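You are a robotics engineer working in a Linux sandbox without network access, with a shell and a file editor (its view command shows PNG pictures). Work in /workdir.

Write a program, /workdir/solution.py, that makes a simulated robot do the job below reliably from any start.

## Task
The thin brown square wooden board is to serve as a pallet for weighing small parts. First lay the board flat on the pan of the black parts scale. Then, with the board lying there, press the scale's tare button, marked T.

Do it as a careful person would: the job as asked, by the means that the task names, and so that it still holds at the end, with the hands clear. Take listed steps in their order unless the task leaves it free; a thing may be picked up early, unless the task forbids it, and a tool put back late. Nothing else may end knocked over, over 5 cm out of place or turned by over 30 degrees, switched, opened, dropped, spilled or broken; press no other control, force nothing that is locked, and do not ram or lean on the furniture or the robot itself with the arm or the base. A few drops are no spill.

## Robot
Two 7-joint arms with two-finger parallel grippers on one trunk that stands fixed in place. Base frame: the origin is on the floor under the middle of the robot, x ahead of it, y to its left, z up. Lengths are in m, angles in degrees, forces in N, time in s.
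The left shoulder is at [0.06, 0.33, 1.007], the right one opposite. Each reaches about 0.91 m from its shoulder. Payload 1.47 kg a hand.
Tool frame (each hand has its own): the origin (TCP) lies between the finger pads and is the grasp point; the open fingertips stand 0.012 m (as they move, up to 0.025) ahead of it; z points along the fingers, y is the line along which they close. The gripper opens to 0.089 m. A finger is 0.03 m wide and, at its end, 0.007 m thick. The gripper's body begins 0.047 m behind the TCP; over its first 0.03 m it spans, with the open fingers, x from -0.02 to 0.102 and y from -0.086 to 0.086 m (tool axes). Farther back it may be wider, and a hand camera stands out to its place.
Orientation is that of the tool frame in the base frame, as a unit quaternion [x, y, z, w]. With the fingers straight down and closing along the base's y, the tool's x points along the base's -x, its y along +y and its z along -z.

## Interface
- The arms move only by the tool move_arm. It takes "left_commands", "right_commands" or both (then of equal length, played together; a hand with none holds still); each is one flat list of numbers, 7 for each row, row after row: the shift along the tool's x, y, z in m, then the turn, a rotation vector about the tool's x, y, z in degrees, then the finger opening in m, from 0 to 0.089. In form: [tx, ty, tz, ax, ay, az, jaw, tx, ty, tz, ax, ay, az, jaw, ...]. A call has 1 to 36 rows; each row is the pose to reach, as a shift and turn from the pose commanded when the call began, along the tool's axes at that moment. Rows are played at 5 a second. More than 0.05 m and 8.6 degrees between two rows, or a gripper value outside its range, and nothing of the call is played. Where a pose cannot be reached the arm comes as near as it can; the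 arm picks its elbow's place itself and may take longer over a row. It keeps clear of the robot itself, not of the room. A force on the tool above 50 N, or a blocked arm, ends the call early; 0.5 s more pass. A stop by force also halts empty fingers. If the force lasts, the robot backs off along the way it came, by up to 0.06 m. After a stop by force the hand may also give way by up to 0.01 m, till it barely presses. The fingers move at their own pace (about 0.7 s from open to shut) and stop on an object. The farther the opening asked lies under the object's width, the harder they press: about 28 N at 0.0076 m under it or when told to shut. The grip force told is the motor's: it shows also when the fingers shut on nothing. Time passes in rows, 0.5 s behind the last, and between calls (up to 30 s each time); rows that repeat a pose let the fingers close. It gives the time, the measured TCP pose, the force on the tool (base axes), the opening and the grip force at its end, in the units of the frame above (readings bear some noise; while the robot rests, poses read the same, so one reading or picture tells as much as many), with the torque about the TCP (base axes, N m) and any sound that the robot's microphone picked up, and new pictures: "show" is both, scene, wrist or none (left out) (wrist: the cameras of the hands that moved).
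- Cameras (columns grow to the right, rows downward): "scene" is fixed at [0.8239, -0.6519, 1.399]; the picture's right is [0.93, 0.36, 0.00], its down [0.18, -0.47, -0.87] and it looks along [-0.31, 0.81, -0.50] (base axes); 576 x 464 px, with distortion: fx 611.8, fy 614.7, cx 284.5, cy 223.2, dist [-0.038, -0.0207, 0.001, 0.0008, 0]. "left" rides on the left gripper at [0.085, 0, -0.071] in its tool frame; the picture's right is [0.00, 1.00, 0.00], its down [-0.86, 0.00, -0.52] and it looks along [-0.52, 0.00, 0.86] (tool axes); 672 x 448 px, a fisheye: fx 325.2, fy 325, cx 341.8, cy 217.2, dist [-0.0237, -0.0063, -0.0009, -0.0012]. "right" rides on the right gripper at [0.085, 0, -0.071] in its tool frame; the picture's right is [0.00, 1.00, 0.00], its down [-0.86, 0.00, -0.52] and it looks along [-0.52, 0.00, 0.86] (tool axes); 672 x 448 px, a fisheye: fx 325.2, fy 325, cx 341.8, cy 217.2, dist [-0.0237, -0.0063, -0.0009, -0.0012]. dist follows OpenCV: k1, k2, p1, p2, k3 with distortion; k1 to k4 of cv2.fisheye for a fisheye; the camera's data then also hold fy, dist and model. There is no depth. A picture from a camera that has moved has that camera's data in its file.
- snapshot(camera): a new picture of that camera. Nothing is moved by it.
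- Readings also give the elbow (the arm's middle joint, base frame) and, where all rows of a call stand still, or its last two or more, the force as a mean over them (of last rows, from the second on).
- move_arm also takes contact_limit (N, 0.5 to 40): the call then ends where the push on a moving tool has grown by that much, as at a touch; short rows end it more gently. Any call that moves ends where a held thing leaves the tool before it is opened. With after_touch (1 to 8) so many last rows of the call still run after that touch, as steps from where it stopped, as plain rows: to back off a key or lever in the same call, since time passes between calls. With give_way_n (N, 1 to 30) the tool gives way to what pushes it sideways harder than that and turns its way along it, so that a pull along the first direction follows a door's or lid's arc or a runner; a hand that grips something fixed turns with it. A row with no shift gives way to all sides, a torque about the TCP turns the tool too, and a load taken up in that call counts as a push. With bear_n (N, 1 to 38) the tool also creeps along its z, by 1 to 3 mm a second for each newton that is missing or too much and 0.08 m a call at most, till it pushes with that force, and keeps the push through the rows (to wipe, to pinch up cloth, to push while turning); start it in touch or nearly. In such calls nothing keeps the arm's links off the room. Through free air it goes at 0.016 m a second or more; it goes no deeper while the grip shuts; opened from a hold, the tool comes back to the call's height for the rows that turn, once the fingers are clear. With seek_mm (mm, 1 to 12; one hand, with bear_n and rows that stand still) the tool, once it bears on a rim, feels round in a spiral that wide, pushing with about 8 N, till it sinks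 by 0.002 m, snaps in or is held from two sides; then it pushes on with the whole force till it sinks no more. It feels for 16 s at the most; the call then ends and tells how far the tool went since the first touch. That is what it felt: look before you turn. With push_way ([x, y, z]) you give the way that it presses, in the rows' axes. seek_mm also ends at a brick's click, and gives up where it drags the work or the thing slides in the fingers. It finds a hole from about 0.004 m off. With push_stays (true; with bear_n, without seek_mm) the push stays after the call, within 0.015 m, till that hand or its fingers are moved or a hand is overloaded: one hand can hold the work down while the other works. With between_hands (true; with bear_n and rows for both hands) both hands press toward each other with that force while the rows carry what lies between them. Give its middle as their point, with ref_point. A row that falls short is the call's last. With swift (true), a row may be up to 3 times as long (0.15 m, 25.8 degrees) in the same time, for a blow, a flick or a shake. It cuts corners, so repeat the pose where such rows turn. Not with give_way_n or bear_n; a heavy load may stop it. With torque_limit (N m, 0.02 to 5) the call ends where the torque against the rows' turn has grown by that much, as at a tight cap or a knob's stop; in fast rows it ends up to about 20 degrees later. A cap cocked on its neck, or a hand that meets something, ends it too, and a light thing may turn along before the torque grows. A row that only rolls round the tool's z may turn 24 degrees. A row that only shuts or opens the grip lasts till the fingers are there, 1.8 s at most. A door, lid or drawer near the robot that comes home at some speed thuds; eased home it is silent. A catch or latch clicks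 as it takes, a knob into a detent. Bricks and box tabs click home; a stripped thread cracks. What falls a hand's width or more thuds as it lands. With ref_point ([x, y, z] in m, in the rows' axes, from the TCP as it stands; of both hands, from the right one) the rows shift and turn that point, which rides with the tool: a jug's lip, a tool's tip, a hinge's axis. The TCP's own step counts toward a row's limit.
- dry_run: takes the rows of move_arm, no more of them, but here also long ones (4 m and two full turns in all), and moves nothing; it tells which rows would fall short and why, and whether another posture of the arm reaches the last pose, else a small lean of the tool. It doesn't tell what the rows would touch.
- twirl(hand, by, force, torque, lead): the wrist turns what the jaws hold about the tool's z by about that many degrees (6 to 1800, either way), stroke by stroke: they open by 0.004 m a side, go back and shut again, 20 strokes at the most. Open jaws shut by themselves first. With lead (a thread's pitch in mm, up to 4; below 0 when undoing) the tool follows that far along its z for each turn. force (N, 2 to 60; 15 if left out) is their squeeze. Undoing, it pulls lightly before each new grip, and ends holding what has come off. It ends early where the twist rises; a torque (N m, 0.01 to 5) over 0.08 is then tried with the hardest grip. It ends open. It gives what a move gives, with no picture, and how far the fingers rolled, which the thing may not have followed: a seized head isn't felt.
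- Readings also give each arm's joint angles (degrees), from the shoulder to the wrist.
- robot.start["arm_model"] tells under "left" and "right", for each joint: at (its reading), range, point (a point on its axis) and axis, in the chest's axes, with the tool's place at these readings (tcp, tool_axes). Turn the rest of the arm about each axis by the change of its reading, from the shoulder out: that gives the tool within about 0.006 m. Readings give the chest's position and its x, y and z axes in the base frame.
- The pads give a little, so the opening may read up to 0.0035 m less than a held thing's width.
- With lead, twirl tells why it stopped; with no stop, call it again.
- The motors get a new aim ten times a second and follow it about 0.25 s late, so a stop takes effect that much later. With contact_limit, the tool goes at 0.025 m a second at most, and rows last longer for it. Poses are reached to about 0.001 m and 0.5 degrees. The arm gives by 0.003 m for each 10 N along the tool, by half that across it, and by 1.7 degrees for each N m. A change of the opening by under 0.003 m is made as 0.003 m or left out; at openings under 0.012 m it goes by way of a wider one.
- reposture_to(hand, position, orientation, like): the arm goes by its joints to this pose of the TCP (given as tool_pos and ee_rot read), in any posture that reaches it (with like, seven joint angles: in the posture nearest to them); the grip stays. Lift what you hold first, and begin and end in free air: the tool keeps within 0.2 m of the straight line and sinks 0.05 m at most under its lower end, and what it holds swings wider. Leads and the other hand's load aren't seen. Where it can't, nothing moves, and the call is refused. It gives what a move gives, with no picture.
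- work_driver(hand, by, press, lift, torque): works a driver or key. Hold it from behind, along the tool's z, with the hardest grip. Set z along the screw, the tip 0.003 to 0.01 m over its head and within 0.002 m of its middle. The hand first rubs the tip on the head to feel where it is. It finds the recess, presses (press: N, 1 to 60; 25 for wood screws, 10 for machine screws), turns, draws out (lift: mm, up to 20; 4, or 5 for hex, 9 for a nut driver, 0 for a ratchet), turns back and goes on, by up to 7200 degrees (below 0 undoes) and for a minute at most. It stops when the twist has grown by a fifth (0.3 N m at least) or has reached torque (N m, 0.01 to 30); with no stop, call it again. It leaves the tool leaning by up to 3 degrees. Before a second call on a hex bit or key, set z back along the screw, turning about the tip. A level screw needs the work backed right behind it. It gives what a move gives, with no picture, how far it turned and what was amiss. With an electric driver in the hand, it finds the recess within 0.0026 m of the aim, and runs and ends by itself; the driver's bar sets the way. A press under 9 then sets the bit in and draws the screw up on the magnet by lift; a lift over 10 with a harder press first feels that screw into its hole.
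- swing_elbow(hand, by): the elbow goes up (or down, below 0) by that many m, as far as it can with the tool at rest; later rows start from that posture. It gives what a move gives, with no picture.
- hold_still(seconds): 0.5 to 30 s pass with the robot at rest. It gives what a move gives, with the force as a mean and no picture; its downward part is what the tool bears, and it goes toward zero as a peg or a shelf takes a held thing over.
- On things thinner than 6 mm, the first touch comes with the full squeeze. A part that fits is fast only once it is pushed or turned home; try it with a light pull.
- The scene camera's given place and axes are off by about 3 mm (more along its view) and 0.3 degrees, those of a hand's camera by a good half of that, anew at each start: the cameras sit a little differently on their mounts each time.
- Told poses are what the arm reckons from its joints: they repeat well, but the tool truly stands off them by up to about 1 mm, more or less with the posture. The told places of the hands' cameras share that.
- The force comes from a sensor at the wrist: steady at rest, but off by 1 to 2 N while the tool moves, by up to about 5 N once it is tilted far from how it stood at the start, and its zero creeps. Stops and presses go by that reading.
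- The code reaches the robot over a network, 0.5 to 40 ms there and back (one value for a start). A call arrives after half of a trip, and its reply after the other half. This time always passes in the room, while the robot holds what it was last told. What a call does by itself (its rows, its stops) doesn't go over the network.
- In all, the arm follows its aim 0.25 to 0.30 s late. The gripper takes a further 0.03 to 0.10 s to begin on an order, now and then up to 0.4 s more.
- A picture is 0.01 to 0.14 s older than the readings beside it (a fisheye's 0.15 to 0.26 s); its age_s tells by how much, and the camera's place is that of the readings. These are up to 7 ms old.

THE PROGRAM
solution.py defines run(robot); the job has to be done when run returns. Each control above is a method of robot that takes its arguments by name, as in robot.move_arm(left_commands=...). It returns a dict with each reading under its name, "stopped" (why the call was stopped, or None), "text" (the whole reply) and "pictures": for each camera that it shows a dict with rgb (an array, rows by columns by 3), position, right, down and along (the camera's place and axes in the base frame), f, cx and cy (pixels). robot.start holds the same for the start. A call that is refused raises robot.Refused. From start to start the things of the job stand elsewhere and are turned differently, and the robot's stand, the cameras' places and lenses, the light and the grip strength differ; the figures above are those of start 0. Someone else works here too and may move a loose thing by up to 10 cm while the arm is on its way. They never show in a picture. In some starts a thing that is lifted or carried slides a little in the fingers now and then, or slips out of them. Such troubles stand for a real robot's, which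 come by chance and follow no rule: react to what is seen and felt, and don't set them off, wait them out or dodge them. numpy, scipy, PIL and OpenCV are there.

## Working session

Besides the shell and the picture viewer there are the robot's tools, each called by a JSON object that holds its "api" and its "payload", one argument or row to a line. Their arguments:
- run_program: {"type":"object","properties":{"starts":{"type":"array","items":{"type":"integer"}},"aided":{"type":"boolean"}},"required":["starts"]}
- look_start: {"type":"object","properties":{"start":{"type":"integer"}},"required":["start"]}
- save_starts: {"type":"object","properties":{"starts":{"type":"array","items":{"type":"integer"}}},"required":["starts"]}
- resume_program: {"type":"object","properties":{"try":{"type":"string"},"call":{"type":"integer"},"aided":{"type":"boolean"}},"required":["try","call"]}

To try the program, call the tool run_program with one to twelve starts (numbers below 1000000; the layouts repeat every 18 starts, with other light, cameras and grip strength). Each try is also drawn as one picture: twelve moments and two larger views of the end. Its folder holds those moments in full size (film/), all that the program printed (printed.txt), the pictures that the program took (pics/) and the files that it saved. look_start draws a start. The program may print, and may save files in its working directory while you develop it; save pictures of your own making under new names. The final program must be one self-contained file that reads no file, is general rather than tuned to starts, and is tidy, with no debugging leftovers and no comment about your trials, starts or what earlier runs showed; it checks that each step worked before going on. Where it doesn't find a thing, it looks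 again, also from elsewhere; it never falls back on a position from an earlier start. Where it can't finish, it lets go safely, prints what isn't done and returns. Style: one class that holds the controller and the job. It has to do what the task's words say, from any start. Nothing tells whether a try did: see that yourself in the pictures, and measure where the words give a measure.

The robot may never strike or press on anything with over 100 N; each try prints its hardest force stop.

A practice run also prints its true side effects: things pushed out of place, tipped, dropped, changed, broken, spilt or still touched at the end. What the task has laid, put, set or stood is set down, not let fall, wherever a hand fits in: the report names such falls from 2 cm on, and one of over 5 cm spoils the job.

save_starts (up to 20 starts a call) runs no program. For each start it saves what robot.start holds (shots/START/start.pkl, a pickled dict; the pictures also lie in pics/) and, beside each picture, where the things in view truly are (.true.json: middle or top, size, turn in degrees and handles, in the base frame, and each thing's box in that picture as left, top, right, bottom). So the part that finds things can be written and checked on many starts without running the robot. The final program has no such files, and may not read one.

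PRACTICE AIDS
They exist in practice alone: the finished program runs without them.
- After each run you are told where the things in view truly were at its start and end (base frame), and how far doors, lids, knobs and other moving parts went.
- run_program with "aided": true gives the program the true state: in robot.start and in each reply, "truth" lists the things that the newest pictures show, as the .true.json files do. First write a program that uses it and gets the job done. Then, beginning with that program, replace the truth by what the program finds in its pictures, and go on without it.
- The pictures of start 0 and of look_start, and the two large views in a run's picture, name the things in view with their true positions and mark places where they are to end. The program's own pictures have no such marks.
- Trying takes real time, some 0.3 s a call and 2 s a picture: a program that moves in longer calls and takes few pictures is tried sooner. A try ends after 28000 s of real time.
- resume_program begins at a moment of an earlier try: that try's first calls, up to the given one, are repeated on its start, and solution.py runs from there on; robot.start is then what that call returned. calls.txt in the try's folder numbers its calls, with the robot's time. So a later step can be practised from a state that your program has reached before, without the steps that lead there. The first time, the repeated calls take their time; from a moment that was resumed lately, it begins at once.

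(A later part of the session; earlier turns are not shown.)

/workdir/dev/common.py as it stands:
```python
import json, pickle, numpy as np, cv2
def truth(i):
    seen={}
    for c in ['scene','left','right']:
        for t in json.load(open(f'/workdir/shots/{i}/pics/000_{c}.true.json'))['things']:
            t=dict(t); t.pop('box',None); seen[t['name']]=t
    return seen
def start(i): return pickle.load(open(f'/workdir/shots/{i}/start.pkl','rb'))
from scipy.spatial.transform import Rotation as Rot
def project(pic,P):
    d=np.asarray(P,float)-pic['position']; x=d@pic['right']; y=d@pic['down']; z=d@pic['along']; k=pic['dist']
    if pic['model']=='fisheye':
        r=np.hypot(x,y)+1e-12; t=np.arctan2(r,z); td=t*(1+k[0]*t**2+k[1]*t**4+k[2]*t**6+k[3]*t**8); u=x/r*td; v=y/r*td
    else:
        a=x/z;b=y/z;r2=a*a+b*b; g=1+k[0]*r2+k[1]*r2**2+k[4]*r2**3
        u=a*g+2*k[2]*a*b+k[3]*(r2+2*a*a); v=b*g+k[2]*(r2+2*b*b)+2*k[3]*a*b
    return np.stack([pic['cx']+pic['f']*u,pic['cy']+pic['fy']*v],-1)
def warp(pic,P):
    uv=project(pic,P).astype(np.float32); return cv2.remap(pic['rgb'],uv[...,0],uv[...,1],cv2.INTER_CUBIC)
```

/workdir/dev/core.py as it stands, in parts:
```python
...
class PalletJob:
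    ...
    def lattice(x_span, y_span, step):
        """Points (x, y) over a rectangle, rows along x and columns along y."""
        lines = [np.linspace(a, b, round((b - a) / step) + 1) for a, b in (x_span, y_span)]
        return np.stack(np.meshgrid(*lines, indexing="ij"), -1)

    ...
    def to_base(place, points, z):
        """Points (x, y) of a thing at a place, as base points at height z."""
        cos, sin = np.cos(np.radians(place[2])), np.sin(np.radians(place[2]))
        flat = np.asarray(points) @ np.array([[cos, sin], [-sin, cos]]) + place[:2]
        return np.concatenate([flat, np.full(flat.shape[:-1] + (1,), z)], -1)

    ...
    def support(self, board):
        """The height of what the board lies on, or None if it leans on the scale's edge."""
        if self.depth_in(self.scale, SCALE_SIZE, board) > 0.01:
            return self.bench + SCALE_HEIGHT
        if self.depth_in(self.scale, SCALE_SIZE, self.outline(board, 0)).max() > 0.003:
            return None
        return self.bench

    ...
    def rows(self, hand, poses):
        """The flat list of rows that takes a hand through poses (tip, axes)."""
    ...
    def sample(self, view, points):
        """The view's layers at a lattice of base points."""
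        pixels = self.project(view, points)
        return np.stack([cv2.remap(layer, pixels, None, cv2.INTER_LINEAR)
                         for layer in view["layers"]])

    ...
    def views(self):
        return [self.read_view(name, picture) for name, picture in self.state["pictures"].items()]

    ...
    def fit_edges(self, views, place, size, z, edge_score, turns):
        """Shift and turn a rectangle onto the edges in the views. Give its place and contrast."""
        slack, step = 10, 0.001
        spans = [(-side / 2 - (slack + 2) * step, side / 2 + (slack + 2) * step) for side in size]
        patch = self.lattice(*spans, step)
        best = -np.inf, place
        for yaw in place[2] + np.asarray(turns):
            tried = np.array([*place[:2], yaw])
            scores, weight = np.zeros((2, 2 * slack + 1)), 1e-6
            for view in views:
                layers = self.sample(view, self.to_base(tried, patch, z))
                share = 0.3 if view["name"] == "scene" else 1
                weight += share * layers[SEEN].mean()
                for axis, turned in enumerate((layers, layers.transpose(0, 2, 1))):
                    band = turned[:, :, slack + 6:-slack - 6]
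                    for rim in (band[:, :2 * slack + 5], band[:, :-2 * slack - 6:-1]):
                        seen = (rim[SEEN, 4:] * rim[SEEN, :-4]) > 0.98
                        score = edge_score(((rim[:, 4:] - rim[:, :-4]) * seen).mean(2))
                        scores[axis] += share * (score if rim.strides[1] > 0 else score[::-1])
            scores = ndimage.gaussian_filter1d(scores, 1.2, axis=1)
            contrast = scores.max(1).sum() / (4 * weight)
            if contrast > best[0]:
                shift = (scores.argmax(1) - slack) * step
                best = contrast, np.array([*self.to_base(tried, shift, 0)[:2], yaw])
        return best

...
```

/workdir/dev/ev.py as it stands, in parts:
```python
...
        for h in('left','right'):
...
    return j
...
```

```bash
        for hand in SIDE:
            for lean in LEANS[1:]:
                pose = self.to_base(self.scale, BUTTON_AT, z), self.axes(lean, 0)
                if self.spare_reach(hand, *pose) > 0.03:
                    options.append((min(self.hand_clearance({hand: pose}), 0.1), hand == "right", hand, lean))
                    break
        if not options:
            raise RuntimeError("the tare button is out of reach")
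        hand, lean = max(options)[2:]
        other = "left" if hand == "right" else "right"
        self.move({other: (np.array([0.4, 0.3 * SIDE[other], self.bench + 0.26]), self.axes(25, 0))})
        if self.look_at_button(hand, lean) is None:
            return False
        button, axes = self.to_base(self.scale, BUTTON_AT, z), self.axes(lean, 0)
        near = {hand: (button + 0.008 * UP, axes)}
        if not self.move({hand: (button + 0.04 * UP, axes)}, near, step=0.015):
            return False
        self.move({hand: (button - 0.015 * UP, axes)}, step=0.002, contact_limit=force)
        clicked = "click" in self.state["text"]
        self.move(self.shifted([hand], up=0.04), step=0.01)
        view = self.look_at_button(hand, lean)
        return clicked and view is not None and self.display_shows_zero(view)

    def run(self):
        laid = False
        try:
            self.get_ready()
            self.lay_board()
            for force in (6, 10, 18, 30, 40):
                laid = True
                tared = self.tare(force)
                self.survey()
                if not self.board_is_on_pan():
                    laid = False
                    self.lay_board()
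                elif tared:
                    print("Done: the board lies on the pan and the scale is tared.")
                    return
            raise RuntimeError("the scale was not seen to take the tare")
        except (RuntimeError, self.robot.Refused) as trouble:
            left = "taring the scale" if laid else "laying the board on the pan and taring the scale"
            print(f"Not done: {left} ({trouble}).")
            self.withdraw()


def run(robot):
    PalletJob(robot).run()
E
cat > dev/ev.py <<'E'
import sys,glob,time,types
from common import *
import core
def job(d,bench=.86):
    st=dict(start(0)); st.update(d.get('state',{})); st['pictures']=d['pictures']
    if 'state' not in d:
        for h in('left','right'):
            p=d['pictures'][h]; Rc=np.column_stack([p['right'],p['down'],p['along']]); Rt=np.array([[0,1,0],[-.856,0,-.517],[-.517,0,.856]]).T
            R=Rc@Rt.T; st[h+'_ee_rot']=Rot.from_matrix(R).as_quat(); st[h+'_tool_pos']=p['position']-R@[.085,0,-.071]
    j=core.PalletJob(types.SimpleNamespace(start=st)); j.bench=bench
    return j
def trues(T):
    b=T['birdhouse roof']; p=T['parts scale pan']; y=np.radians(p['yaw']+90)
    return np.array([*b['centre'][:2],b['yaw']]),np.array([p['top'][0]-.018*np.cos(y),p['top'][1]-.018*np.sin(y),p['yaw']+90])
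def err(a,t): return 'NONE' if a is None else '%5.1f %5.1f %5.1f'%(*(1000*(a-t)[:2]),(a[2]-t[2]+45)%90-45)
def spy(j):
    log=[]
    for n in('search','fit_edges'):
        def w(f):
            def g(*a,**k): r=f(*a,**k); log.append(round(float(r[0]),2)); return r
            return g
        setattr(j,n,w(getattr(j,n)))
    return log
if __name__=='__main__':
    for i in range(18):
        st=start(i); j=job(dict(pictures={'scene':st['pictures']['scene']},state=st)); b,s=trues(truth(i)); log=spy(j)
        t=time.time(); v=j.views(); sc=j.find_scale(v); j.scale=s; bo=j.find_board(v)
        print(i,'scale',err(sc,s),'board',err(bo,b),log,round(time.time()-t,1))
    for f in sorted(glob.glob('../runs/007*/v*.pkl')):
        d=pickle.load(open(f,'rb'))
        if d['tag'] in('start','lifted','above'): continue
        j=job(d); b,s=trues(d['truth']); log=spy(j); v=j.views(); sc=j.find_scale(v); j.scale=s; bo=j.find_board(v)
        print(f[8:],'scale',err(sc,s),'board',err(bo,b),log)
E
cd dev; python3 ev.py
```

```text
0 scale  -5.8 -18.0   0.5 board  -6.6   1.9   0.5 [0.79, 0.38, 0.44, 0.61, 0.84, 0.85] 1.3
1 scale   2.0  -7.0   0.0 board   0.9  -8.0   0.5 [0.85, 0.41, 0.9, 0.71, 0.99, 0.99] 0.9
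2 scale  -7.0  -1.0   0.0 board  -8.9  -4.9   1.5 [0.9, 0.62, 0.79, 0.81, 0.83, 0.84] 1.2
3 scale  -1.0  -0.0   0.0 board  -2.1   1.1   0.0 [0.95, 0.5, 0.77, 0.77, 0.76, 0.8] 0.7
4 scale  -1.9  -5.0   1.0 board  -2.9  -7.0   0.0 [0.71, 0.3, 0.63, 0.83, 1.23, 1.23] 0.6
5 scale  -5.0  -6.0   0.5 board  -4.5  -5.9   0.0 [0.93, 0.48, 0.58, 0.83, 0.85, 0.83] 0.8
6 scale   0.1  -4.0  -0.5 board  -0.3  -4.0   0.0 [0.94, 0.5, 0.68, 0.85, 0.81, 0.83] 0.8
7 scale  -3.0   4.0   0.0 board  -3.3   2.0  -0.5 [0.94, 0.54, 0.71, 0.89, 0.88, 0.87] 1.1
8 scale   6.0  -1.0   0.5 board   5.5  -3.6   0.5 [0.7, 0.29, 0.74, 0.81, 0.97, 1.01] 1.1
9 scale   0.0   3.0   0.0 board   1.1   2.3  -0.5 [0.83, 0.39, 0.66, 0.79, 0.93, 0.93] 1.2
10 scale  -2.0  -1.0   0.0 board  -4.1  -1.0   0.0 [0.9, 0.55, 0.92, 0.89, 1.04, 1.03] 1.1
11 scale  -8.0   4.0   0.0 board  -9.6   0.3   0.0 [0.94, 0.44, 0.75, 0.82, 0.86, 0.85] 1.0
12 scale   1.0   4.0   0.5 board   0.7  -0.9   1.0 [0.82, 0.55, 0.78, 0.88, 0.92, 0.95] 1.2
13 scale   6.0  -4.0   0.0 board   5.3  -5.3  -1.0 [0.81, 0.44, 0.76, 0.9, 0.78, 0.81] 1.1
14 scale   5.0   2.0   0.5 board   5.3   1.4   0.0 [0.91, 0.52, 0.91, 0.7, 0.79, 0.79] 1.0
15 scale  -1.0   4.0  -0.5 board  -3.6   2.2  -0.5 [0.93, 0.62, 0.79, 0.86, 0.86, 0.86] 0.6
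16 scale -10.0  -4.0   0.0 board  -9.0  -5.5   0.0 [0.8, 0.39, 0.56, 0.73, 0.78, 0.79] 1.1
17 scale  -2.0   3.0   0.0 board  -0.8   1.2  -0.5 [0.76, 0.33, 0.75, 0.76, 0.86, 0.84] 1.1
007_start15/v01_survey.pkl scale  -1.0   0.0  -0.5 board  -1.2  -2.2   0.5 [0.87, 0.37, 0.66, 0.93, 0.67, 0.66]
007_start15/v02_hover.pkl scale  -1.0  -2.0  -0.5 board  -0.4  -1.9   0.0 [0.88, 0.65, 0.62, 0.73, 0.73, 0.74]
007_start15/v03_low.pkl scale  -1.0   5.0   0.0 board   0.7  -5.8   2.5 [0.87, 0.65, 0.64, 0.69, 0.47, 0.56]
007_start15/v06_placed.pkl scale  -1.0   1.0   0.0 board  -2.0   1.0   0.0 [0.75, 0.37, 0.68, 0.47, 0.96, 0.95]Traceback (most recent call last):
  File "/workdir/dev/ev.py", line 32, in <module>
    j=job(d); b,s=trues(d['truth']); log=spy(j); v=j.views(); sc=j.find_scale(v); j.scale=s; bo=j.find_board(v)
  File "/workdir/dev/ev.py", line 8, in job
    p=d['pictures'][h]; Rc=np.column_stack([p['right'],p['down'],p['along']]); Rt=np.array([[0,1,0],[-.856,0,-.517],[-.517,0,.856]]).T
      ~~~~~~~~~~~~~^^^
KeyError: 'left'
```

```bash
cd /workdir/dev; sed -i "s/        for h in('left','right'):/        for h in set(d['pictures'])-{'scene'}:/" ev.py; sed -i 's/slack, step = 10, 0.001/slack, step = 14, 0.001/' core.py; python3 ev.py | sed -n '1p;19,$p'; cat > vis.py <<'E'
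from ev import *
def vis(f,out='t.png',what='board'):
    d=pickle.load(open(f,'rb')); j=job(d); b,s=trues(d['truth']); j.scale=s; rows=[]
    z=(j.support(b) or .87)+.011
    P=j.to_base(b if what=='board' else s,j.lattice((.13,-.13),(.13,-.13),-.001),z if what=='board' else .878)
    for v in j.views():
        L=j.sample(v,P); im=warp(v,P)
        g=lambda x:np.repeat(np.clip(x*255,0,255).astype(np.uint8)[...,None],3,2)
        rows.append(np.hstack([im,g((L[2]+.5)/1.8*L[0]),g(L[1]),g(L[3])]))
    cv2.imwrite(out,np.vstack(rows)[...,::-1])
if __name__=='__main__': vis(sys.argv[1],what=(sys.argv+['board'])[2])
E
python3 vis.py ../runs/007_start15/v03_low.pkl
```

```text
0 scale  -6.1   6.0   0.5 board  -6.6   1.9   0.5 [0.79, 0.38, 0.59, 0.61, 0.85, 0.85] 0.8
007_start15/v01_survey.pkl scale  -1.0   0.0  -0.5 board  -1.2  -2.2   0.5 [0.87, 0.37, 0.66, 0.93, 0.67, 0.67]
007_start15/v02_hover.pkl scale  -1.0  -2.0  -0.5 board  -0.4  -1.9   0.0 [0.88, 0.64, 0.63, 0.73, 0.74, 0.75]
007_start15/v03_low.pkl scale  -1.0   5.0   0.0 board  -5.1   2.7  -2.0 [0.87, 0.63, 0.6, 0.69, 0.58, 0.71]
007_start15/v06_placed.pkl scale  -1.0   1.0   0.0 board  -2.0   1.0   0.0 [0.75, 0.37, 0.68, 0.47, 0.95, 0.95]
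007_start15/v07_button.pkl scale  -1.0  -2.0   0.0 board  -3.2  -3.9   0.0 [0.6, 0.44, 0.83, 0.55, 1.15, 1.16]
007_start15/v08_tared.pkl scale  -1.0  -1.0   0.0 board  -2.2  -3.9  -0.5 [0.65, 0.47, 0.83, 0.56, 1.12, 1.12]
007_start5/v01_survey.pkl scale  -0.0  -0.0   0.5 board  -4.1  -1.9   0.5 [0.85, 0.33, 0.53, 0.82, 0.74, 0.74]
007_start5/v02_hover.pkl scale  -1.0   1.0   0.0 board   0.1  -1.9   1.0 [0.74, 0.37, 0.6, 0.93, 0.84, 0.85]
007_start5/v03_low.pkl scale  -5.3   5.0   1.0 board   1.0  -5.0   3.0 [0.8, 0.44, 0.36, 0.79, 0.69, 0.72]
007_start5/v06_placed.pkl scale   0.0   0.0   0.5 board  -6.0  -0.7   0.0 [0.69, 0.33, 0.58, 0.49, 0.77, 0.77]
007_start5/v07_button.pkl scale NONE board  -4.4  -2.8   0.5 [0.59, 0.21, 0.07, 0.55, 1.07, 1.08]
007_start5/v08_tared.pkl scale  -2.0  -1.0   0.0 board  -4.5  -3.8   0.0 [0.65, 0.36, 0.78, 0.57, 1.19, 1.2]
```

View /workdir/dev/t.png

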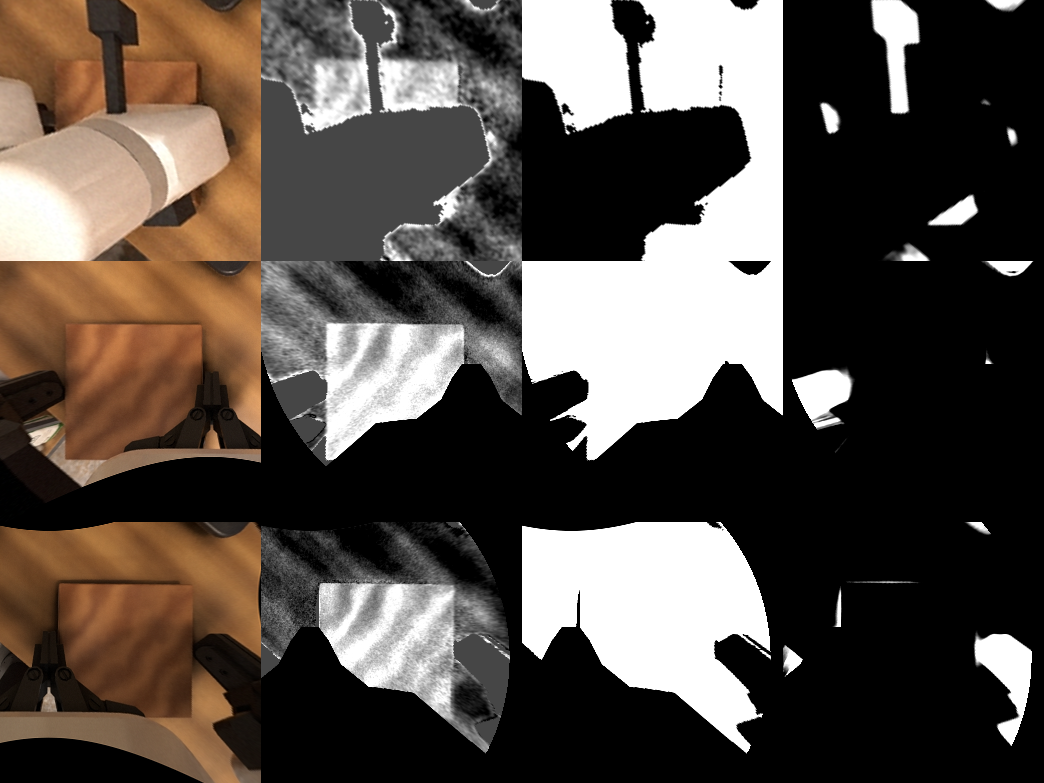

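```bash
cd /workdir/dev; wc -l core.py; cat core.py
```

```text
724 core.py
"""Lay the wooden board on the pan of the parts scale, then tare the scale.

The board is wider than a gripper opens, so the two shut hands pinch it by opposite edges and
carry it between them. Where the hands have no room or reach for that, one hand first slides the
board to a free place. A place on the bench is an array (x, y, yaw in degrees) in the base frame.
"""
import cv2
import numpy as np
from scipy import ndimage
from scipy.spatial.transform import Rotation

SIDE = {"left": 1, "right": -1}
UP = np.array([0.0, 0.0, 1.0])

# The things. The scale's own x runs from its display toward its pan.
BOARD_SIZE, BOARD_HEIGHT = (0.14, 0.14), 0.011
SCALE_SIZE, SCALE_HEIGHT = (0.22, 0.17), 0.018
PAN_AT, DISPLAY_AT, BUTTON_AT = (0.018, 0.0), (-0.086, 0.0), (-0.086, -0.055)
DISPLAY_SIZE, BUTTON_HEIGHT = (0.025, 0.061), 0.003

# The hand, in its tool frame. It works camera up, leaning forward, so TIP is its lowest edge.
TIP = np.array([-0.015, 0.0, 0.0245])
FINGER_THICKNESS = 0.006
HAND_BOXES = [((-0.015, 0.015), (-0.006, 0.006), (0.012, 0.0245)),  # fingertips
              ((-0.015, 0.015), (-0.017, 0.017), (-0.02, 0.005)),  # fingers
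              ((-0.022, 0.038), (-0.058, 0.058), (-0.11, -0.04)),  # housing
              ((-0.056, -0.03), (-0.022, 0.022), (-0.135, -0.08)),  # box under the housing
              ((0.07, 0.105), (-0.015, 0.015), (-0.1, -0.06)),  # camera
              ((-0.04, 0.04), (-0.045, 0.045), (-0.2, -0.13)),  # flange
              ((-0.13, 0.04), (-0.08, 0.08), (-0.29, -0.22))]  # wrist
FINGER_OUTLINE = [(0.009, 0.029), (0.016, 0.01), (0.021, -0.014), (0.033, -0.029), (0.056, -0.032)]
LEANS = range(25, 60, 5)

# The work. Heights are those of TIP or of the board's underside over what lies below.
WORK_AREA = ((0.28, 1.08), (-0.55, 0.55))
CELL, LAYER = 0.005, 0.005
TRAVEL_HEIGHT, HOVER_HEIGHT, CARRY_HEIGHT, GRIP_HEIGHT = 0.17, 0.06, 0.034, 0.002
TALLEST = 0.14
FINGER_GAP = 0.013
SQUEEZE, SLIDE_PRESS, SLIDE_OPENING = 12, 8, 0.05
LOOKOUTS = [(0.47, 0.0), (0.58, -0.1), (0.42, 0.08), (0.42, -0.15)]

# The layers of a view: is the pixel seen, how wood-, board- and black-like it is, how bright.
SEEN, WOOD, RED, BLACK, LIGHT = range(5)


class PalletJob:
    """The controller of both arms, the eyes and the job."""

    def __init__(self, robot):
        self.robot = robot
        self.state = robot.start
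        self.aim = {hand: self.measured_axes(hand) for hand in SIDE}
        self.opening = {hand: 0.0 for hand in SIDE}
        self.bench = self.state["chest position"][2] - 0.15  # a guess till it is seen and felt
        self.bench_felt = False
        self.scale = self.board = None
        self.room = self.footing = None
        self.turned_down = []
        self.grid = self.lattice(*WORK_AREA, CELL)
        self.hand_points = np.array([(x, y, z) for box in HAND_BOXES
                                     for x in box[0] for y in np.linspace(*box[1], 3)
                                     for z in np.linspace(*box[2], 3)]) - TIP

    # ------------------------------------------------------------------ geometry

    @staticmethod
    def axes(lean, heading):
        """Tool axes with the fingers leaning from straight down toward a heading."""
        turn = Rotation.from_euler("yz", [-lean, heading], degrees=True)
        return turn.as_matrix() @ np.diag([1.0, -1.0, -1.0])

    @staticmethod
    def quarter(yaw):
        """The smallest turn that is the same as this one for a square."""
        return (yaw + 45) % 90 - 45

    @staticmethod
    def lattice(x_span, y_span, step):
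        """Points (x, y) over a rectangle, rows along x and columns along y."""
        lines = [np.linspace(a, b, round((b - a) / step) + 1) for a, b in (x_span, y_span)]
        return np.stack(np.meshgrid(*lines, indexing="ij"), -1)

    @staticmethod
    def to_base(place, points, z):
        """Points (x, y) of a thing at a place, as base points at height z."""
        cos, sin = np.cos(np.radians(place[2])), np.sin(np.radians(place[2]))
        flat = np.asarray(points) @ np.array([[cos, sin], [-sin, cos]]) + place[:2]
        return np.concatenate([flat, np.full(flat.shape[:-1] + (1,), z)], -1)

    @staticmethod
    def depth_in(place, size, points):
        """How far points lie inside a rectangle at a place; below 0 outside it."""
        cos, sin = np.cos(np.radians(place[2])), np.sin(np.radians(place[2]))
        own = (np.asarray(points)[..., :2] - place[:2]) @ np.array([[cos, -sin], [sin, cos]])
        return (np.array(size) / 2 - np.abs(own)).min(-1)

    def outline(self, board, z):
        """Base points along the board's edges."""
        points = self.lattice((-1, 1), (-1, 1), 0.2)
        return self.to_base(board, points[np.abs(points).max(-1) > 0.99] * BOARD_SIZE / 2, z)

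    def pan(self):
        """The place in which the board is to end."""
        return np.array([*self.to_base(self.scale, PAN_AT, 0)[:2], self.quarter(self.scale[2])])

    def support(self, board):
        """The height of what the board lies on, or None if it leans on the scale's edge."""
        if self.depth_in(self.scale, SCALE_SIZE, board) > 0.01:
            return self.bench + SCALE_HEIGHT
        if self.depth_in(self.scale, SCALE_SIZE, self.outline(board, 0)).max() > 0.003:
            return None
        return self.bench

    # ------------------------------------------------------------------ moving

    def measured_axes(self, hand):
        return Rotation.from_quat(self.state[hand + "_ee_rot"]).as_matrix()

    def tip(self, hand):
        return np.array(self.state[hand + "_tool_pos"]) + self.measured_axes(hand) @ TIP

    def rows(self, hand, poses):
        """The flat list of rows that takes a hand through poses (tip, axes)."""
        aim = self.aim[hand]
        tcp = self.tip(hand) - aim @ TIP
        return [float(value) for tip, axes in poses
                for value in (*aim.T @ (tip - axes @ TIP - tcp),
                              *Rotation.from_matrix(aim.T @ axes).as_rotvec(degrees=True),
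                              self.opening[hand])]

    def move(self, *stops, step=0.035, show="none", **options):
        """Move straight through stops, each {hand: (tip, axes)}. Tell whether the hands arrived."""
        here = {hand: (self.tip(hand), self.aim[hand]) for hand in stops[0]}
        path = []
        for stop in stops:
            shift = {hand: stop[hand][0] - here[hand][0] for hand in here}
            turn = {hand: Rotation.from_matrix(stop[hand][1] @ here[hand][1].T).as_rotvec()
                    for hand in here}
            count = 1 + int(max(max(np.linalg.norm(shift[hand]) / step,
                                    np.degrees(np.linalg.norm(turn[hand])) / 8) for hand in here))
            path += [{hand: (here[hand][0] + part * shift[hand],
                             Rotation.from_rotvec(part * turn[hand]).as_matrix() @ here[hand][1])
                      for hand in here} for part in np.arange(1, count + 1) / count]
            here = stop
        path += path[-1:] * (1 if show == "none" else 3)
        while path:
            batch, path = path[:36], path[36:]
            commands = {hand + "_commands": self.rows(hand, [row[hand] for row in batch])
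                        for hand in here}
            self.state = self.robot.move_arm(**commands, show="none" if path else show, **options)
            miss = 0.0
            for hand, (tip, axes) in batch[-1].items():
                off = Rotation.from_matrix(axes.T @ self.measured_axes(hand)).magnitude()
                self.aim[hand] = axes if np.degrees(off) < 1 else self.measured_axes(hand)
                miss = max(miss, np.linalg.norm(self.tip(hand) - tip), 0.1 * off)
            if self.state["stopped"] or miss > 0.02:
                return False
        return miss < 0.005 or "bear_n" in options

    def shifted(self, hands, up=0.0, apart=0.0):
        """The hands' poses, raised and spread from where they are."""
        return {hand: (self.tip(hand) + up * UP - apart * SIDE[hand] * self.aim[hand][:, 1],
                       self.aim[hand]) for hand in hands}

    def spare_reach(self, hand, tip, axes):
        """How much farther the arm could stretch in this pose."""
        model = self.state.get("arm_model") or self.robot.start["arm_model"]
        model = model[hand]
        shoulder, elbow, wrist = np.array(model["point"])[[1, 3, 5]]
        length = np.linalg.norm(elbow - shoulder) + np.linalg.norm(wrist - elbow)
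        offset = np.array(model["tool_axes"]) @ (model["tcp"] - wrist)
        way = axes.T @ (shoulder + self.state["chest position"] - tip) + TIP
        return length - np.hypot(way[2] + offset[2], np.hypot(*way[:2]) - np.hypot(*offset[:2]))

    def overhead(self, poses):
        """The same poses at travelling height, leaning further if the reach asks for it."""
        raised = {}
        for hand, (tip, axes) in poses.items():
            tip = np.array([*tip[:2], max(tip[2], self.bench + TRAVEL_HEIGHT)])
            for more in range(0, 35, 5):
                leaned = axes @ Rotation.from_euler("y", more, degrees=True).as_matrix()
                if self.spare_reach(hand, tip, leaned) > 0.015:
                    break
            raised[hand] = tip, leaned
        return raised

    def lookout(self, x, y):
        return {hand: (np.array([x, y + 0.14 * side, self.bench + 0.24]), self.axes(45, 0))
                for hand, side in SIDE.items()}

    def get_ready(self):
        """Shut the hands and roll their cameras to the front, the way that the wrists allow."""
        def poses(lean, roll):
            return {hand: (np.array([0.43, 0.2 * side, self.bench + 0.25]), self.axes(
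                lean, roll * side * np.sign(self.state[hand + "_joint angles"][6])))
                for hand, side in SIDE.items()}
        self.move(poses(0, 90), poses(15, 0))

    def withdraw(self):
        """Take low hands straight up to travelling height."""
        for _ in range(2):
            low = [hand for hand in SIDE if self.tip(hand)[2] < self.bench + TRAVEL_HEIGHT - 0.02]
            if low:
                self.move(self.shifted(low, up=0.03), self.overhead(self.shifted(low)), step=0.02)

    def feel_down(self, poses, depth, force=3):
        """Lower hands from poses by up to depth. Give the tips' height at a touch, else None."""
        self.move({hand: (tip - depth * UP, axes) for hand, (tip, axes) in poses.items()},
                  step=0.004, contact_limit=force)
        if self.state["stopped"]:
            return min(self.tip(hand)[2] for hand in poses) + 0.0005
        return None

    # ------------------------------------------------------------------ seeing

    @staticmethod
    def project(view, points):
        """Pixels of base points; points outside the lens's field come to lie off the picture."""
        way = points - view["position"]
        x, y, z = way @ view["right"], way @ view["down"], way @ view["along"]
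        radius = np.hypot(x, y) + 1e-12
        angle = np.arctan2(radius, z)
        k = view["dist"]
        if view["model"] == "fisheye":
            gain = angle * np.polyval([*k[::-1], 1], angle ** 2) / radius
            u, v, inside = x * gain, y * gain, angle < 1.02
        else:
            x, y = x / np.maximum(z, 1e-6), y / np.maximum(z, 1e-6)
            square = x * x + y * y
            gain = np.polyval([k[4], k[1], k[0], 1], square)
            u = x * gain + 2 * k[2] * x * y + k[3] * (square + 2 * x * x)
            v = y * gain + 2 * k[3] * x * y + k[2] * (square + 2 * y * y)
            inside = angle < 0.8
        pixels = np.stack([view["cx"] + view["f"] * u, view["cy"] + view["fy"] * v], -1)
        return np.where(inside[..., None], pixels, -99).astype(np.float32)

    def sample(self, view, points):
        """The view's layers at a lattice of base points."""
        pixels = self.project(view, points)
        return np.stack([cv2.remap(layer, pixels, None, cv2.INTER_LINEAR)
                         for layer in view["layers"]])

    def read_view(self, name, picture):
        """Turn a picture into layers, with colours taken relative to the bench's wood."""
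        logs = np.log(cv2.GaussianBlur(picture["rgb"].astype(np.float32), (0, 0), 0.8) + 4)
        red, yellow = logs[..., 0] - logs[..., 1], logs[..., 1] - logs[..., 2]
        hue, chroma, light = np.degrees(np.arctan2(yellow, red)), np.hypot(red, yellow), logs.mean(2)
        seen = np.ones_like(light)
        if name in SIDE:
            half = np.array([(0.016, y, z) for y, z in FINGER_OUTLINE])
            own = np.vstack([half[::-1] * (1, -1, 1), half]) - TIP
            edge = self.project(picture, self.tip(name) + own @ self.measured_axes(name).T)
            below = [(edge[-1, 0] + 90, len(seen)), (edge[0, 0] - 90, len(seen))]
            cv2.fillPoly(seen, [np.vstack([edge, below]).astype(np.int32)], 0)
        view = dict(picture, name=name, layers=[seen, hue, chroma, light])
        top = self.sample(view, self.to_base(np.zeros(3), self.grid[30:-20], self.bench))
        top = top[1:, (top[0] > 0.99) & (np.abs(top[1] - 52) < 18) & (top[2] > 0.35) & (top[3] > 3.8)]
        wood_hue, wood_chroma, wood_light = np.median(top, 1) if top.size else (52, 0.6, 4.8)
        redder, richer, brighter = wood_hue - hue, chroma / wood_chroma, light - wood_light
        wood = (redder > -9) & (redder < 20) & (richer > 0.5) & (richer < 1.45) & (brighter > -1.2)
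        black = np.clip(-2.5 * brighter + 2 * (1 - richer) - 1.7, 0, 1)
        board = wood * np.clip(redder / 7, -0.5, 1.3)
        view["layers"] = [np.float32(seen * layer) for layer in (1, wood, board, black, brighter)]
        return view

    def views(self):
        return [self.read_view(name, picture) for name, picture in self.state["pictures"].items()]

    def search(self, views, layer, z, template, yaws):
        """The place on a level where a layer best meets a template, and the score there."""
        points = self.to_base(np.zeros(3), self.grid, z)
        total = sum(self.sample(view, points) * (0.5 if view["name"] == "scene" else 1)
                    for view in views)
        picture = np.float32(total[layer] / np.maximum(total[SEEN], 0.5))
        patch = self.lattice((-0.16, 0.16), (-0.16, 0.16), CELL)
        best = -np.inf, None
        for yaw in yaws:
            kernel = np.float32(template(self.to_base((0, 0, -yaw), patch, 0)))
            scores = cv2.filter2D(picture, -1, kernel, borderType=cv2.BORDER_CONSTANT)
            cell = np.unravel_index(scores.argmax(), scores.shape)
            if scores[cell] > best[0]:
                best = scores[cell], np.array([*self.grid[cell], yaw])
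        return best

    def fit_edges(self, views, place, size, z, edge_score, turns):
        """Shift and turn a rectangle onto the edges in the views. Give its place and contrast."""
        slack, step = 14, 0.001
        spans = [(-side / 2 - (slack + 2) * step, side / 2 + (slack + 2) * step) for side in size]
< truncated lines 292-442 >
...lanning

    def cells(self, points):
        """Map indices of base points."""
        index = np.round((points[..., :2] - self.grid[0, 0]) / CELL).astype(int)
        return tuple(np.moveaxis(np.clip(index, 0, np.array(self.grid.shape[:2]) - 1), -1, 0))

    def clearance(self, points):
        """The least level distance from these points to anything that stands higher."""
        layer = np.clip((points[:, 2] - self.bench) / LAYER + 1e-3, 0, len(self.room) - 1)
        return self.room[(layer.astype(int), *self.cells(points))].min()

    def hand_clearance(self, poses, widen=0.0):
        points = self.hand_points.copy()
        points[:, 1] += widen * np.sign(points[:, 1]) * (points[:, 2] > -0.1)
        return min(self.clearance(tip + points @ axes.T) for tip, axes in poses.values())

    def pinch(self, board, z, leans, gap=0.0):
        """Poses with the fingers' flat backs at the middles of the board's left and right edges."""
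        poses = {}
        for hand, lean in leans.items():
            slope = np.tan(np.radians(lean))
            own = (0.003 * (slope - 1 / slope),
                   SIDE[hand] * (BOARD_SIZE[1] / 2 + FINGER_THICKNESS + gap))
            poses[hand] = self.to_base(board, own, z), self.axes(lean, board[2])
        return poses

    @staticmethod
    def along(route):
        """Places at short steps along a route."""
        places = [route[0]]
        for start, end in zip(route, route[1:]):
            count = 1 + int(max(np.linalg.norm((end - start)[:2]) / 0.02, abs(end - start)[2] / 10))
            places += [start + (end - start) * part / count for part in range(1, count + 1)]
        return places

    def plan_carry(self, board, z, margin):
        """The hands' leans and a route from this place to the pan, or None if there is no room."""
        pan, high = self.pan(), self.bench + CARRY_HEIGHT + GRIP_HEIGHT
        leans = {}
        for hand in SIDE:
            for lean in LEANS:
                poses = [self.pinch(place, level, {hand: lean})[hand]
                         for place, level in ((board, z + HOVER_HEIGHT), (pan, high))]
                if min(self.spare_reach(hand, *pose) for pose in poses) > 0.012:
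                    leans[hand] = lean
                    break
            else:
                return None
        if self.hand_clearance(self.pinch(board, z + GRIP_HEIGHT, leans, FINGER_GAP)) < margin:
            return None

        def room(place):
            return min(self.clearance(self.outline(place, high - 0.008)),
                       self.hand_clearance(self.pinch(place, high, leans)))

        ends = min(room(board), room(pan), 0.04)
        routes = [[board, np.array([board[0] + (pan[0] - board[0]) * ahead,
                                    board[1] + (pan[1] - board[1]) * across + aside, pan[2]]), pan]
                  for aside in (0, -0.04, 0.04)
                  for ahead, across in ((0.5, 0.5), (0.7, 0.3), (0.3, 0.7), (0.8, 0), (0, 0.8))]
        rooms = [min(ends, *map(room, self.along(route))) for route in routes]
        best = int(np.argmax(np.array(rooms) > max(rooms) - 0.004))
        return (leans, routes[best]) if rooms[best] >= min(margin, max(ends - 0.005, 0.005)) else None

    def pressing(self, hand, board, z, lean, heading):
        """The pose with the parted fingertips on the board's middle."""
        return {hand: (np.array([*board[:2], z]), self.axes(lean, board[2] + heading))}

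    def plan_slide(self, board):
        """The hand, lean, heading and target of the shortest slide that leaves room for a carry."""
        top = self.bench + BOARD_HEIGHT
        spots = self.grid[::4, ::4][self.footing[::4, ::4] > 0.07]
        spots = spots[np.argsort(np.linalg.norm(spots - board[:2], axis=1))]
        for margin in (0.03, 0.015):
            for spot in spots:
                target = np.array([*spot, board[2] + self.quarter(self.pan()[2] - board[2])])
                if self.clearance(self.outline(target, self.bench)) < margin:
                    continue
                places = self.along([board, target])
                rooms = np.array([self.clearance(self.outline(place, self.bench)) for place in places])
                gone = np.linalg.norm((places - board)[:, :2], axis=1)
                if np.any(rooms < np.minimum(0.012, rooms[0] - 0.004 + 0.2 * gone)):
                    continue
                if not self.plan_carry(np.array([*spot, self.pan()[2]]), self.bench, margin):
                    continue
                options = []
                for hand in SIDE:
                    for heading in -target[2] + np.array([0, -20, 20, -40, 40]):
                        for lean in LEANS:
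                            poses = [self.pressing(hand, place, top, lean, heading) for place in places]
                            if min(self.spare_reach(hand, *pose[hand]) for pose in poses) > 0.03:
                                room = min(self.hand_clearance(pose, 0.02) for pose in poses)
                                options.append((min(room, 0.03) - 1e-4 * lean, hand, lean, heading))
                                break
                if options and max(options)[0] > 0:
                    return (*max(options, key=lambda option: option[0])[1:], target)
        return None

    def in_reach(self, stops):
        """Ask the robot whether the hands can pass these stops."""
        commands = {hand + "_commands": self.rows(hand, [stop[hand] for stop in stops])
                    for hand in stops[0]}
        return "every row is in reach" in self.robot.dry_run(**commands)["text"]

    # ------------------------------------------------------------------ the job

    def slide_board(self):
        """Press on the board with one hand and slide it to where both hands can take it."""
        plan = self.plan_slide(self.board)
        if plan is None:
            raise RuntimeError("there is no room to take the board")
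        hand, lean, heading, target = plan
        other = "left" if hand == "right" else "right"
        top = self.bench + BOARD_HEIGHT
        hover = self.pressing(hand, self.board, top + HOVER_HEIGHT, lean, heading)
        aside = np.array([0.4, 0.3 * SIDE[other], self.bench + 0.26]), self.axes(25, 0)
        self.move({other: aside})
        if not self.move(self.overhead(hover), hover, show="both") or self.board_has_moved(self.board):
            return
        self.opening[hand] = SLIDE_OPENING
        near = self.pressing(hand, self.board, top + SCALE_HEIGHT + 0.01, lean, heading)
        z = self.feel_down(near, SCALE_HEIGHT + 0.025) if self.move(near, step=0.01) else None
        if z is not None and z > top - 0.008:
            start = self.pressing(hand, self.board, z, lean, heading)
            for stop in (start, self.pressing(hand, target, z, lean, heading)):
                down = [float(value) for value in self.aim[hand].T @ -UP]
                if not self.move(stop, step=0.008, bear_n=SLIDE_PRESS, push_way=down):
                    break
        self.move(self.shifted([hand], up=0.04), step=0.01)
        self.opening[hand] = 0.0

    def carry(self, shift, turn=0.0, step=0.012, rests=1, **options):
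        """Shift and turn the board between the pressing hands. Tell whether it is still there."""
        count = 1 + int(max(np.linalg.norm(shift) / step, abs(turn) / 3))
        count = min(count, 36 - rests)
        parts = [*np.arange(1, count + 1) / count] + [1] * rests
        commands = {hand + "_commands": [float(value) for part in parts for value in
                                         (*aim.T @ shift * part, *aim.T @ UP * turn * part, 0)]
                    for hand, aim in self.aim.items()}
        middle = (self.tip("left") - self.tip("right")) / 2
        self.state = self.robot.move_arm(
            **commands, between_hands=True, bear_n=SQUEEZE, show="none",
            ref_point=[float(value) for value in self.aim["right"].T @ middle + TIP], **options)
        turned = Rotation.from_euler("z", turn, degrees=True).as_matrix()
        self.aim = {hand: turned @ aim for hand, aim in self.aim.items()}
        across = self.aim["right"][:, 1]
        width = (self.tip("right") - self.tip("left")) @ across - 2 * FINGER_THICKNESS
        squeeze = np.subtract(self.state["right_contact_force"], self.state["left_contact_force"])
        return (not self.state["stopped"] and abs(width - BOARD_SIZE[1]) < 0.006
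                and squeeze @ across > SQUEEZE)

    def carry_board(self, z, leans, route):
        """Pinch the board, carry it along the route and set it down on the pan."""
        hover = self.pinch(self.board, z + HOVER_HEIGHT, leans, FINGER_GAP)
        if not self.move(self.overhead(hover), hover, show="both") or self.board_has_moved(self.board):
            return
        board = self.board
        near = self.pinch(board, z + BOARD_HEIGHT + 0.012, leans, FINGER_GAP)
        if not self.move(near, step=0.01):
            return
        if z == self.bench:
            touch = self.feel_down(near, BOARD_HEIGHT + 0.012 + 0.015)
            if touch is None or abs(touch - z) > (0.004 if self.bench_felt else 0.008):
                return
            z = self.bench = touch
            self.bench_felt = True
            self.move(self.pinch(board, z + 2 * GRIP_HEIGHT, leans, FINGER_GAP))
        elif self.feel_down(near, BOARD_HEIGHT + 0.012 - 2 * GRIP_HEIGHT) is not None:
            return
        self.move(self.pinch(board, z + GRIP_HEIGHT, leans, FINGER_GAP), show="both")
        if self.board_has_moved(board):
            return
        self.move(self.pinch(board, z + GRIP_HEIGHT, leans, 0.004), step=0.004)

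        def way_to(place, level):
            goal = self.pinch(place, level + GRIP_HEIGHT, leans)
            return np.mean([goal[hand][0] - self.tip(hand) for hand in SIDE], 0)

        high, top = self.bench + CARRY_HEIGHT, self.bench + SCALE_HEIGHT
        held = self.carry(np.zeros(3), rests=7) and self.carry((high - z) * UP, step=0.006)
        for start, end in zip([board, *route[1:]], route[1:]):
            held = held and self.carry(way_to(end, high), end[2] - start[2])
        if held and self.carry(way_to(route[-1], top + 0.004), step=0.003):
            self.carry(-0.009 * UP, step=0.001, contact_limit=3)
        self.let_go()

    def let_go(self):
        """Part the hands. The first step takes up the arms' give."""
        for apart in (0.008, 0.008):
            self.move(self.shifted(SIDE, apart=apart), step=0.004)

    def board_is_on_pan(self):
        pan = self.pan()
        return (np.linalg.norm(self.board[:2] - pan[:2]) < 0.011
                and abs(self.quarter(self.board[2] - pan[2])) < 7)

    def lay_board(self):
        """Look, then slide or carry the board, till it is seen to lie on the pan."""
        for _ in range(10):
            self.survey()
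            if self.board_is_on_pan():
                return
            z = self.support(self.board)
            plan = None if z is None else self.plan_carry(self.board, z, 0.012)
            if plan:
                leans, route = plan
                hover = self.pinch(self.board, z + HOVER_HEIGHT, leans, FINGER_GAP)
                stops = [self.overhead(hover), hover, self.pinch(self.board, z + GRIP_HEIGHT, leans)]
                stops += [self.pinch(place, self.bench + CARRY_HEIGHT, leans) for place in route]
                if self.in_reach(stops):
                    self.carry_board(z, leans, route)
                    continue
            self.slide_board()
        raise RuntimeError("the board could not be brought onto the pan")

    def display_shows_zero(self, view):
        """Whether the writing is as short as '0 g', which leaves both ends of the display blank."""
        patch = self.lattice((-0.008, 0.008), (-0.027, 0.027), 0.0005) + DISPLAY_AT
        light = self.sample(view, self.to_base(self.scale, patch, self.bench + SCALE_HEIGHT))[LIGHT]
        ink = np.flatnonzero((light < np.percentile(light, 85) - 0.4).mean(0) > 0.15)
        return ink.size > 0 and 0.015 < np.ptp(ink) * 0.0005 < 0.036

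    def look_at_button(self, hand, lean):
        """Find the scale afresh from close by, and give that view (None if it isn't found)."""
        button = self.to_base(self.scale, BUTTON_AT, self.bench + SCALE_HEIGHT)
        self.move({hand: (button + (-0.05, 0.04 * SIDE[hand], 0.11), self.axes(lean, 0))}, show="wrist")
        views = [view for view in self.views() if view["name"] == hand]
        scale = self.find_scale(views) if views else None
        if scale is None:
            return None
        self.scale = scale
        return views[0]

    def tare(self, force):
        """Press the tare button. Tell whether it clicked and the display then reads zero."""
        z = self.bench + SCALE_HEIGHT + BUTTON_HEIGHT
        options = []
        for hand in SIDE:
            for lean in LEANS[1:]:
                pose = self.to_base(self.scale, BUTTON_AT, z), self.axes(lean, 0)
                if self.spare_reach(hand, *pose) > 0.03:
                    options.append((min(self.hand_clearance({hand: pose}), 0.1), hand == "right", hand, lean))
                    break
        if not options:
            raise RuntimeError("the tare button is out of reach")
        hand, lean = max(options)[2:]
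        other = "left" if hand == "right" else "right"
        self.move({other: (np.array([0.4, 0.3 * SIDE[other], self.bench + 0.26]), self.axes(25, 0))})
        if self.look_at_button(hand, lean) is None:
            return False
        button, axes = self.to_base(self.scale, BUTTON_AT, z), self.axes(lean, 0)
        near = {hand: (button + 0.008 * UP, axes)}
        if not self.move({hand: (button + 0.04 * UP, axes)}, near, step=0.015):
            return False
        self.move({hand: (button - 0.015 * UP, axes)}, step=0.002, contact_limit=force)
        clicked = "click" in self.state["text"]
        self.move(self.shifted([hand], up=0.04), step=0.01)
        view = self.look_at_button(hand, lean)
        return clicked and view is not None and self.display_shows_zero(view)

    def run(self):
        laid = False
        try:
            self.get_ready()
            self.lay_board()
            for force in (6, 10, 18, 30, 40):
                laid = True
                tared = self.tare(force)
                self.survey()
                if not self.board_is_on_pan():
                    laid = False
                    self.lay_board()
                elif tared:
                    print("Done: the board lies on the pan and the scale is tared.")
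                    return
            raise RuntimeError("the scale was not seen to take the tare")
        except (RuntimeError, self.robot.Refused) as trouble:
            left = "taring the scale" if laid else "laying the board on the pan and taring the scale"
            print(f"Not done: {left} ({trouble}).")
            self.withdraw()


def run(robot):
    PalletJob(robot).run()
```

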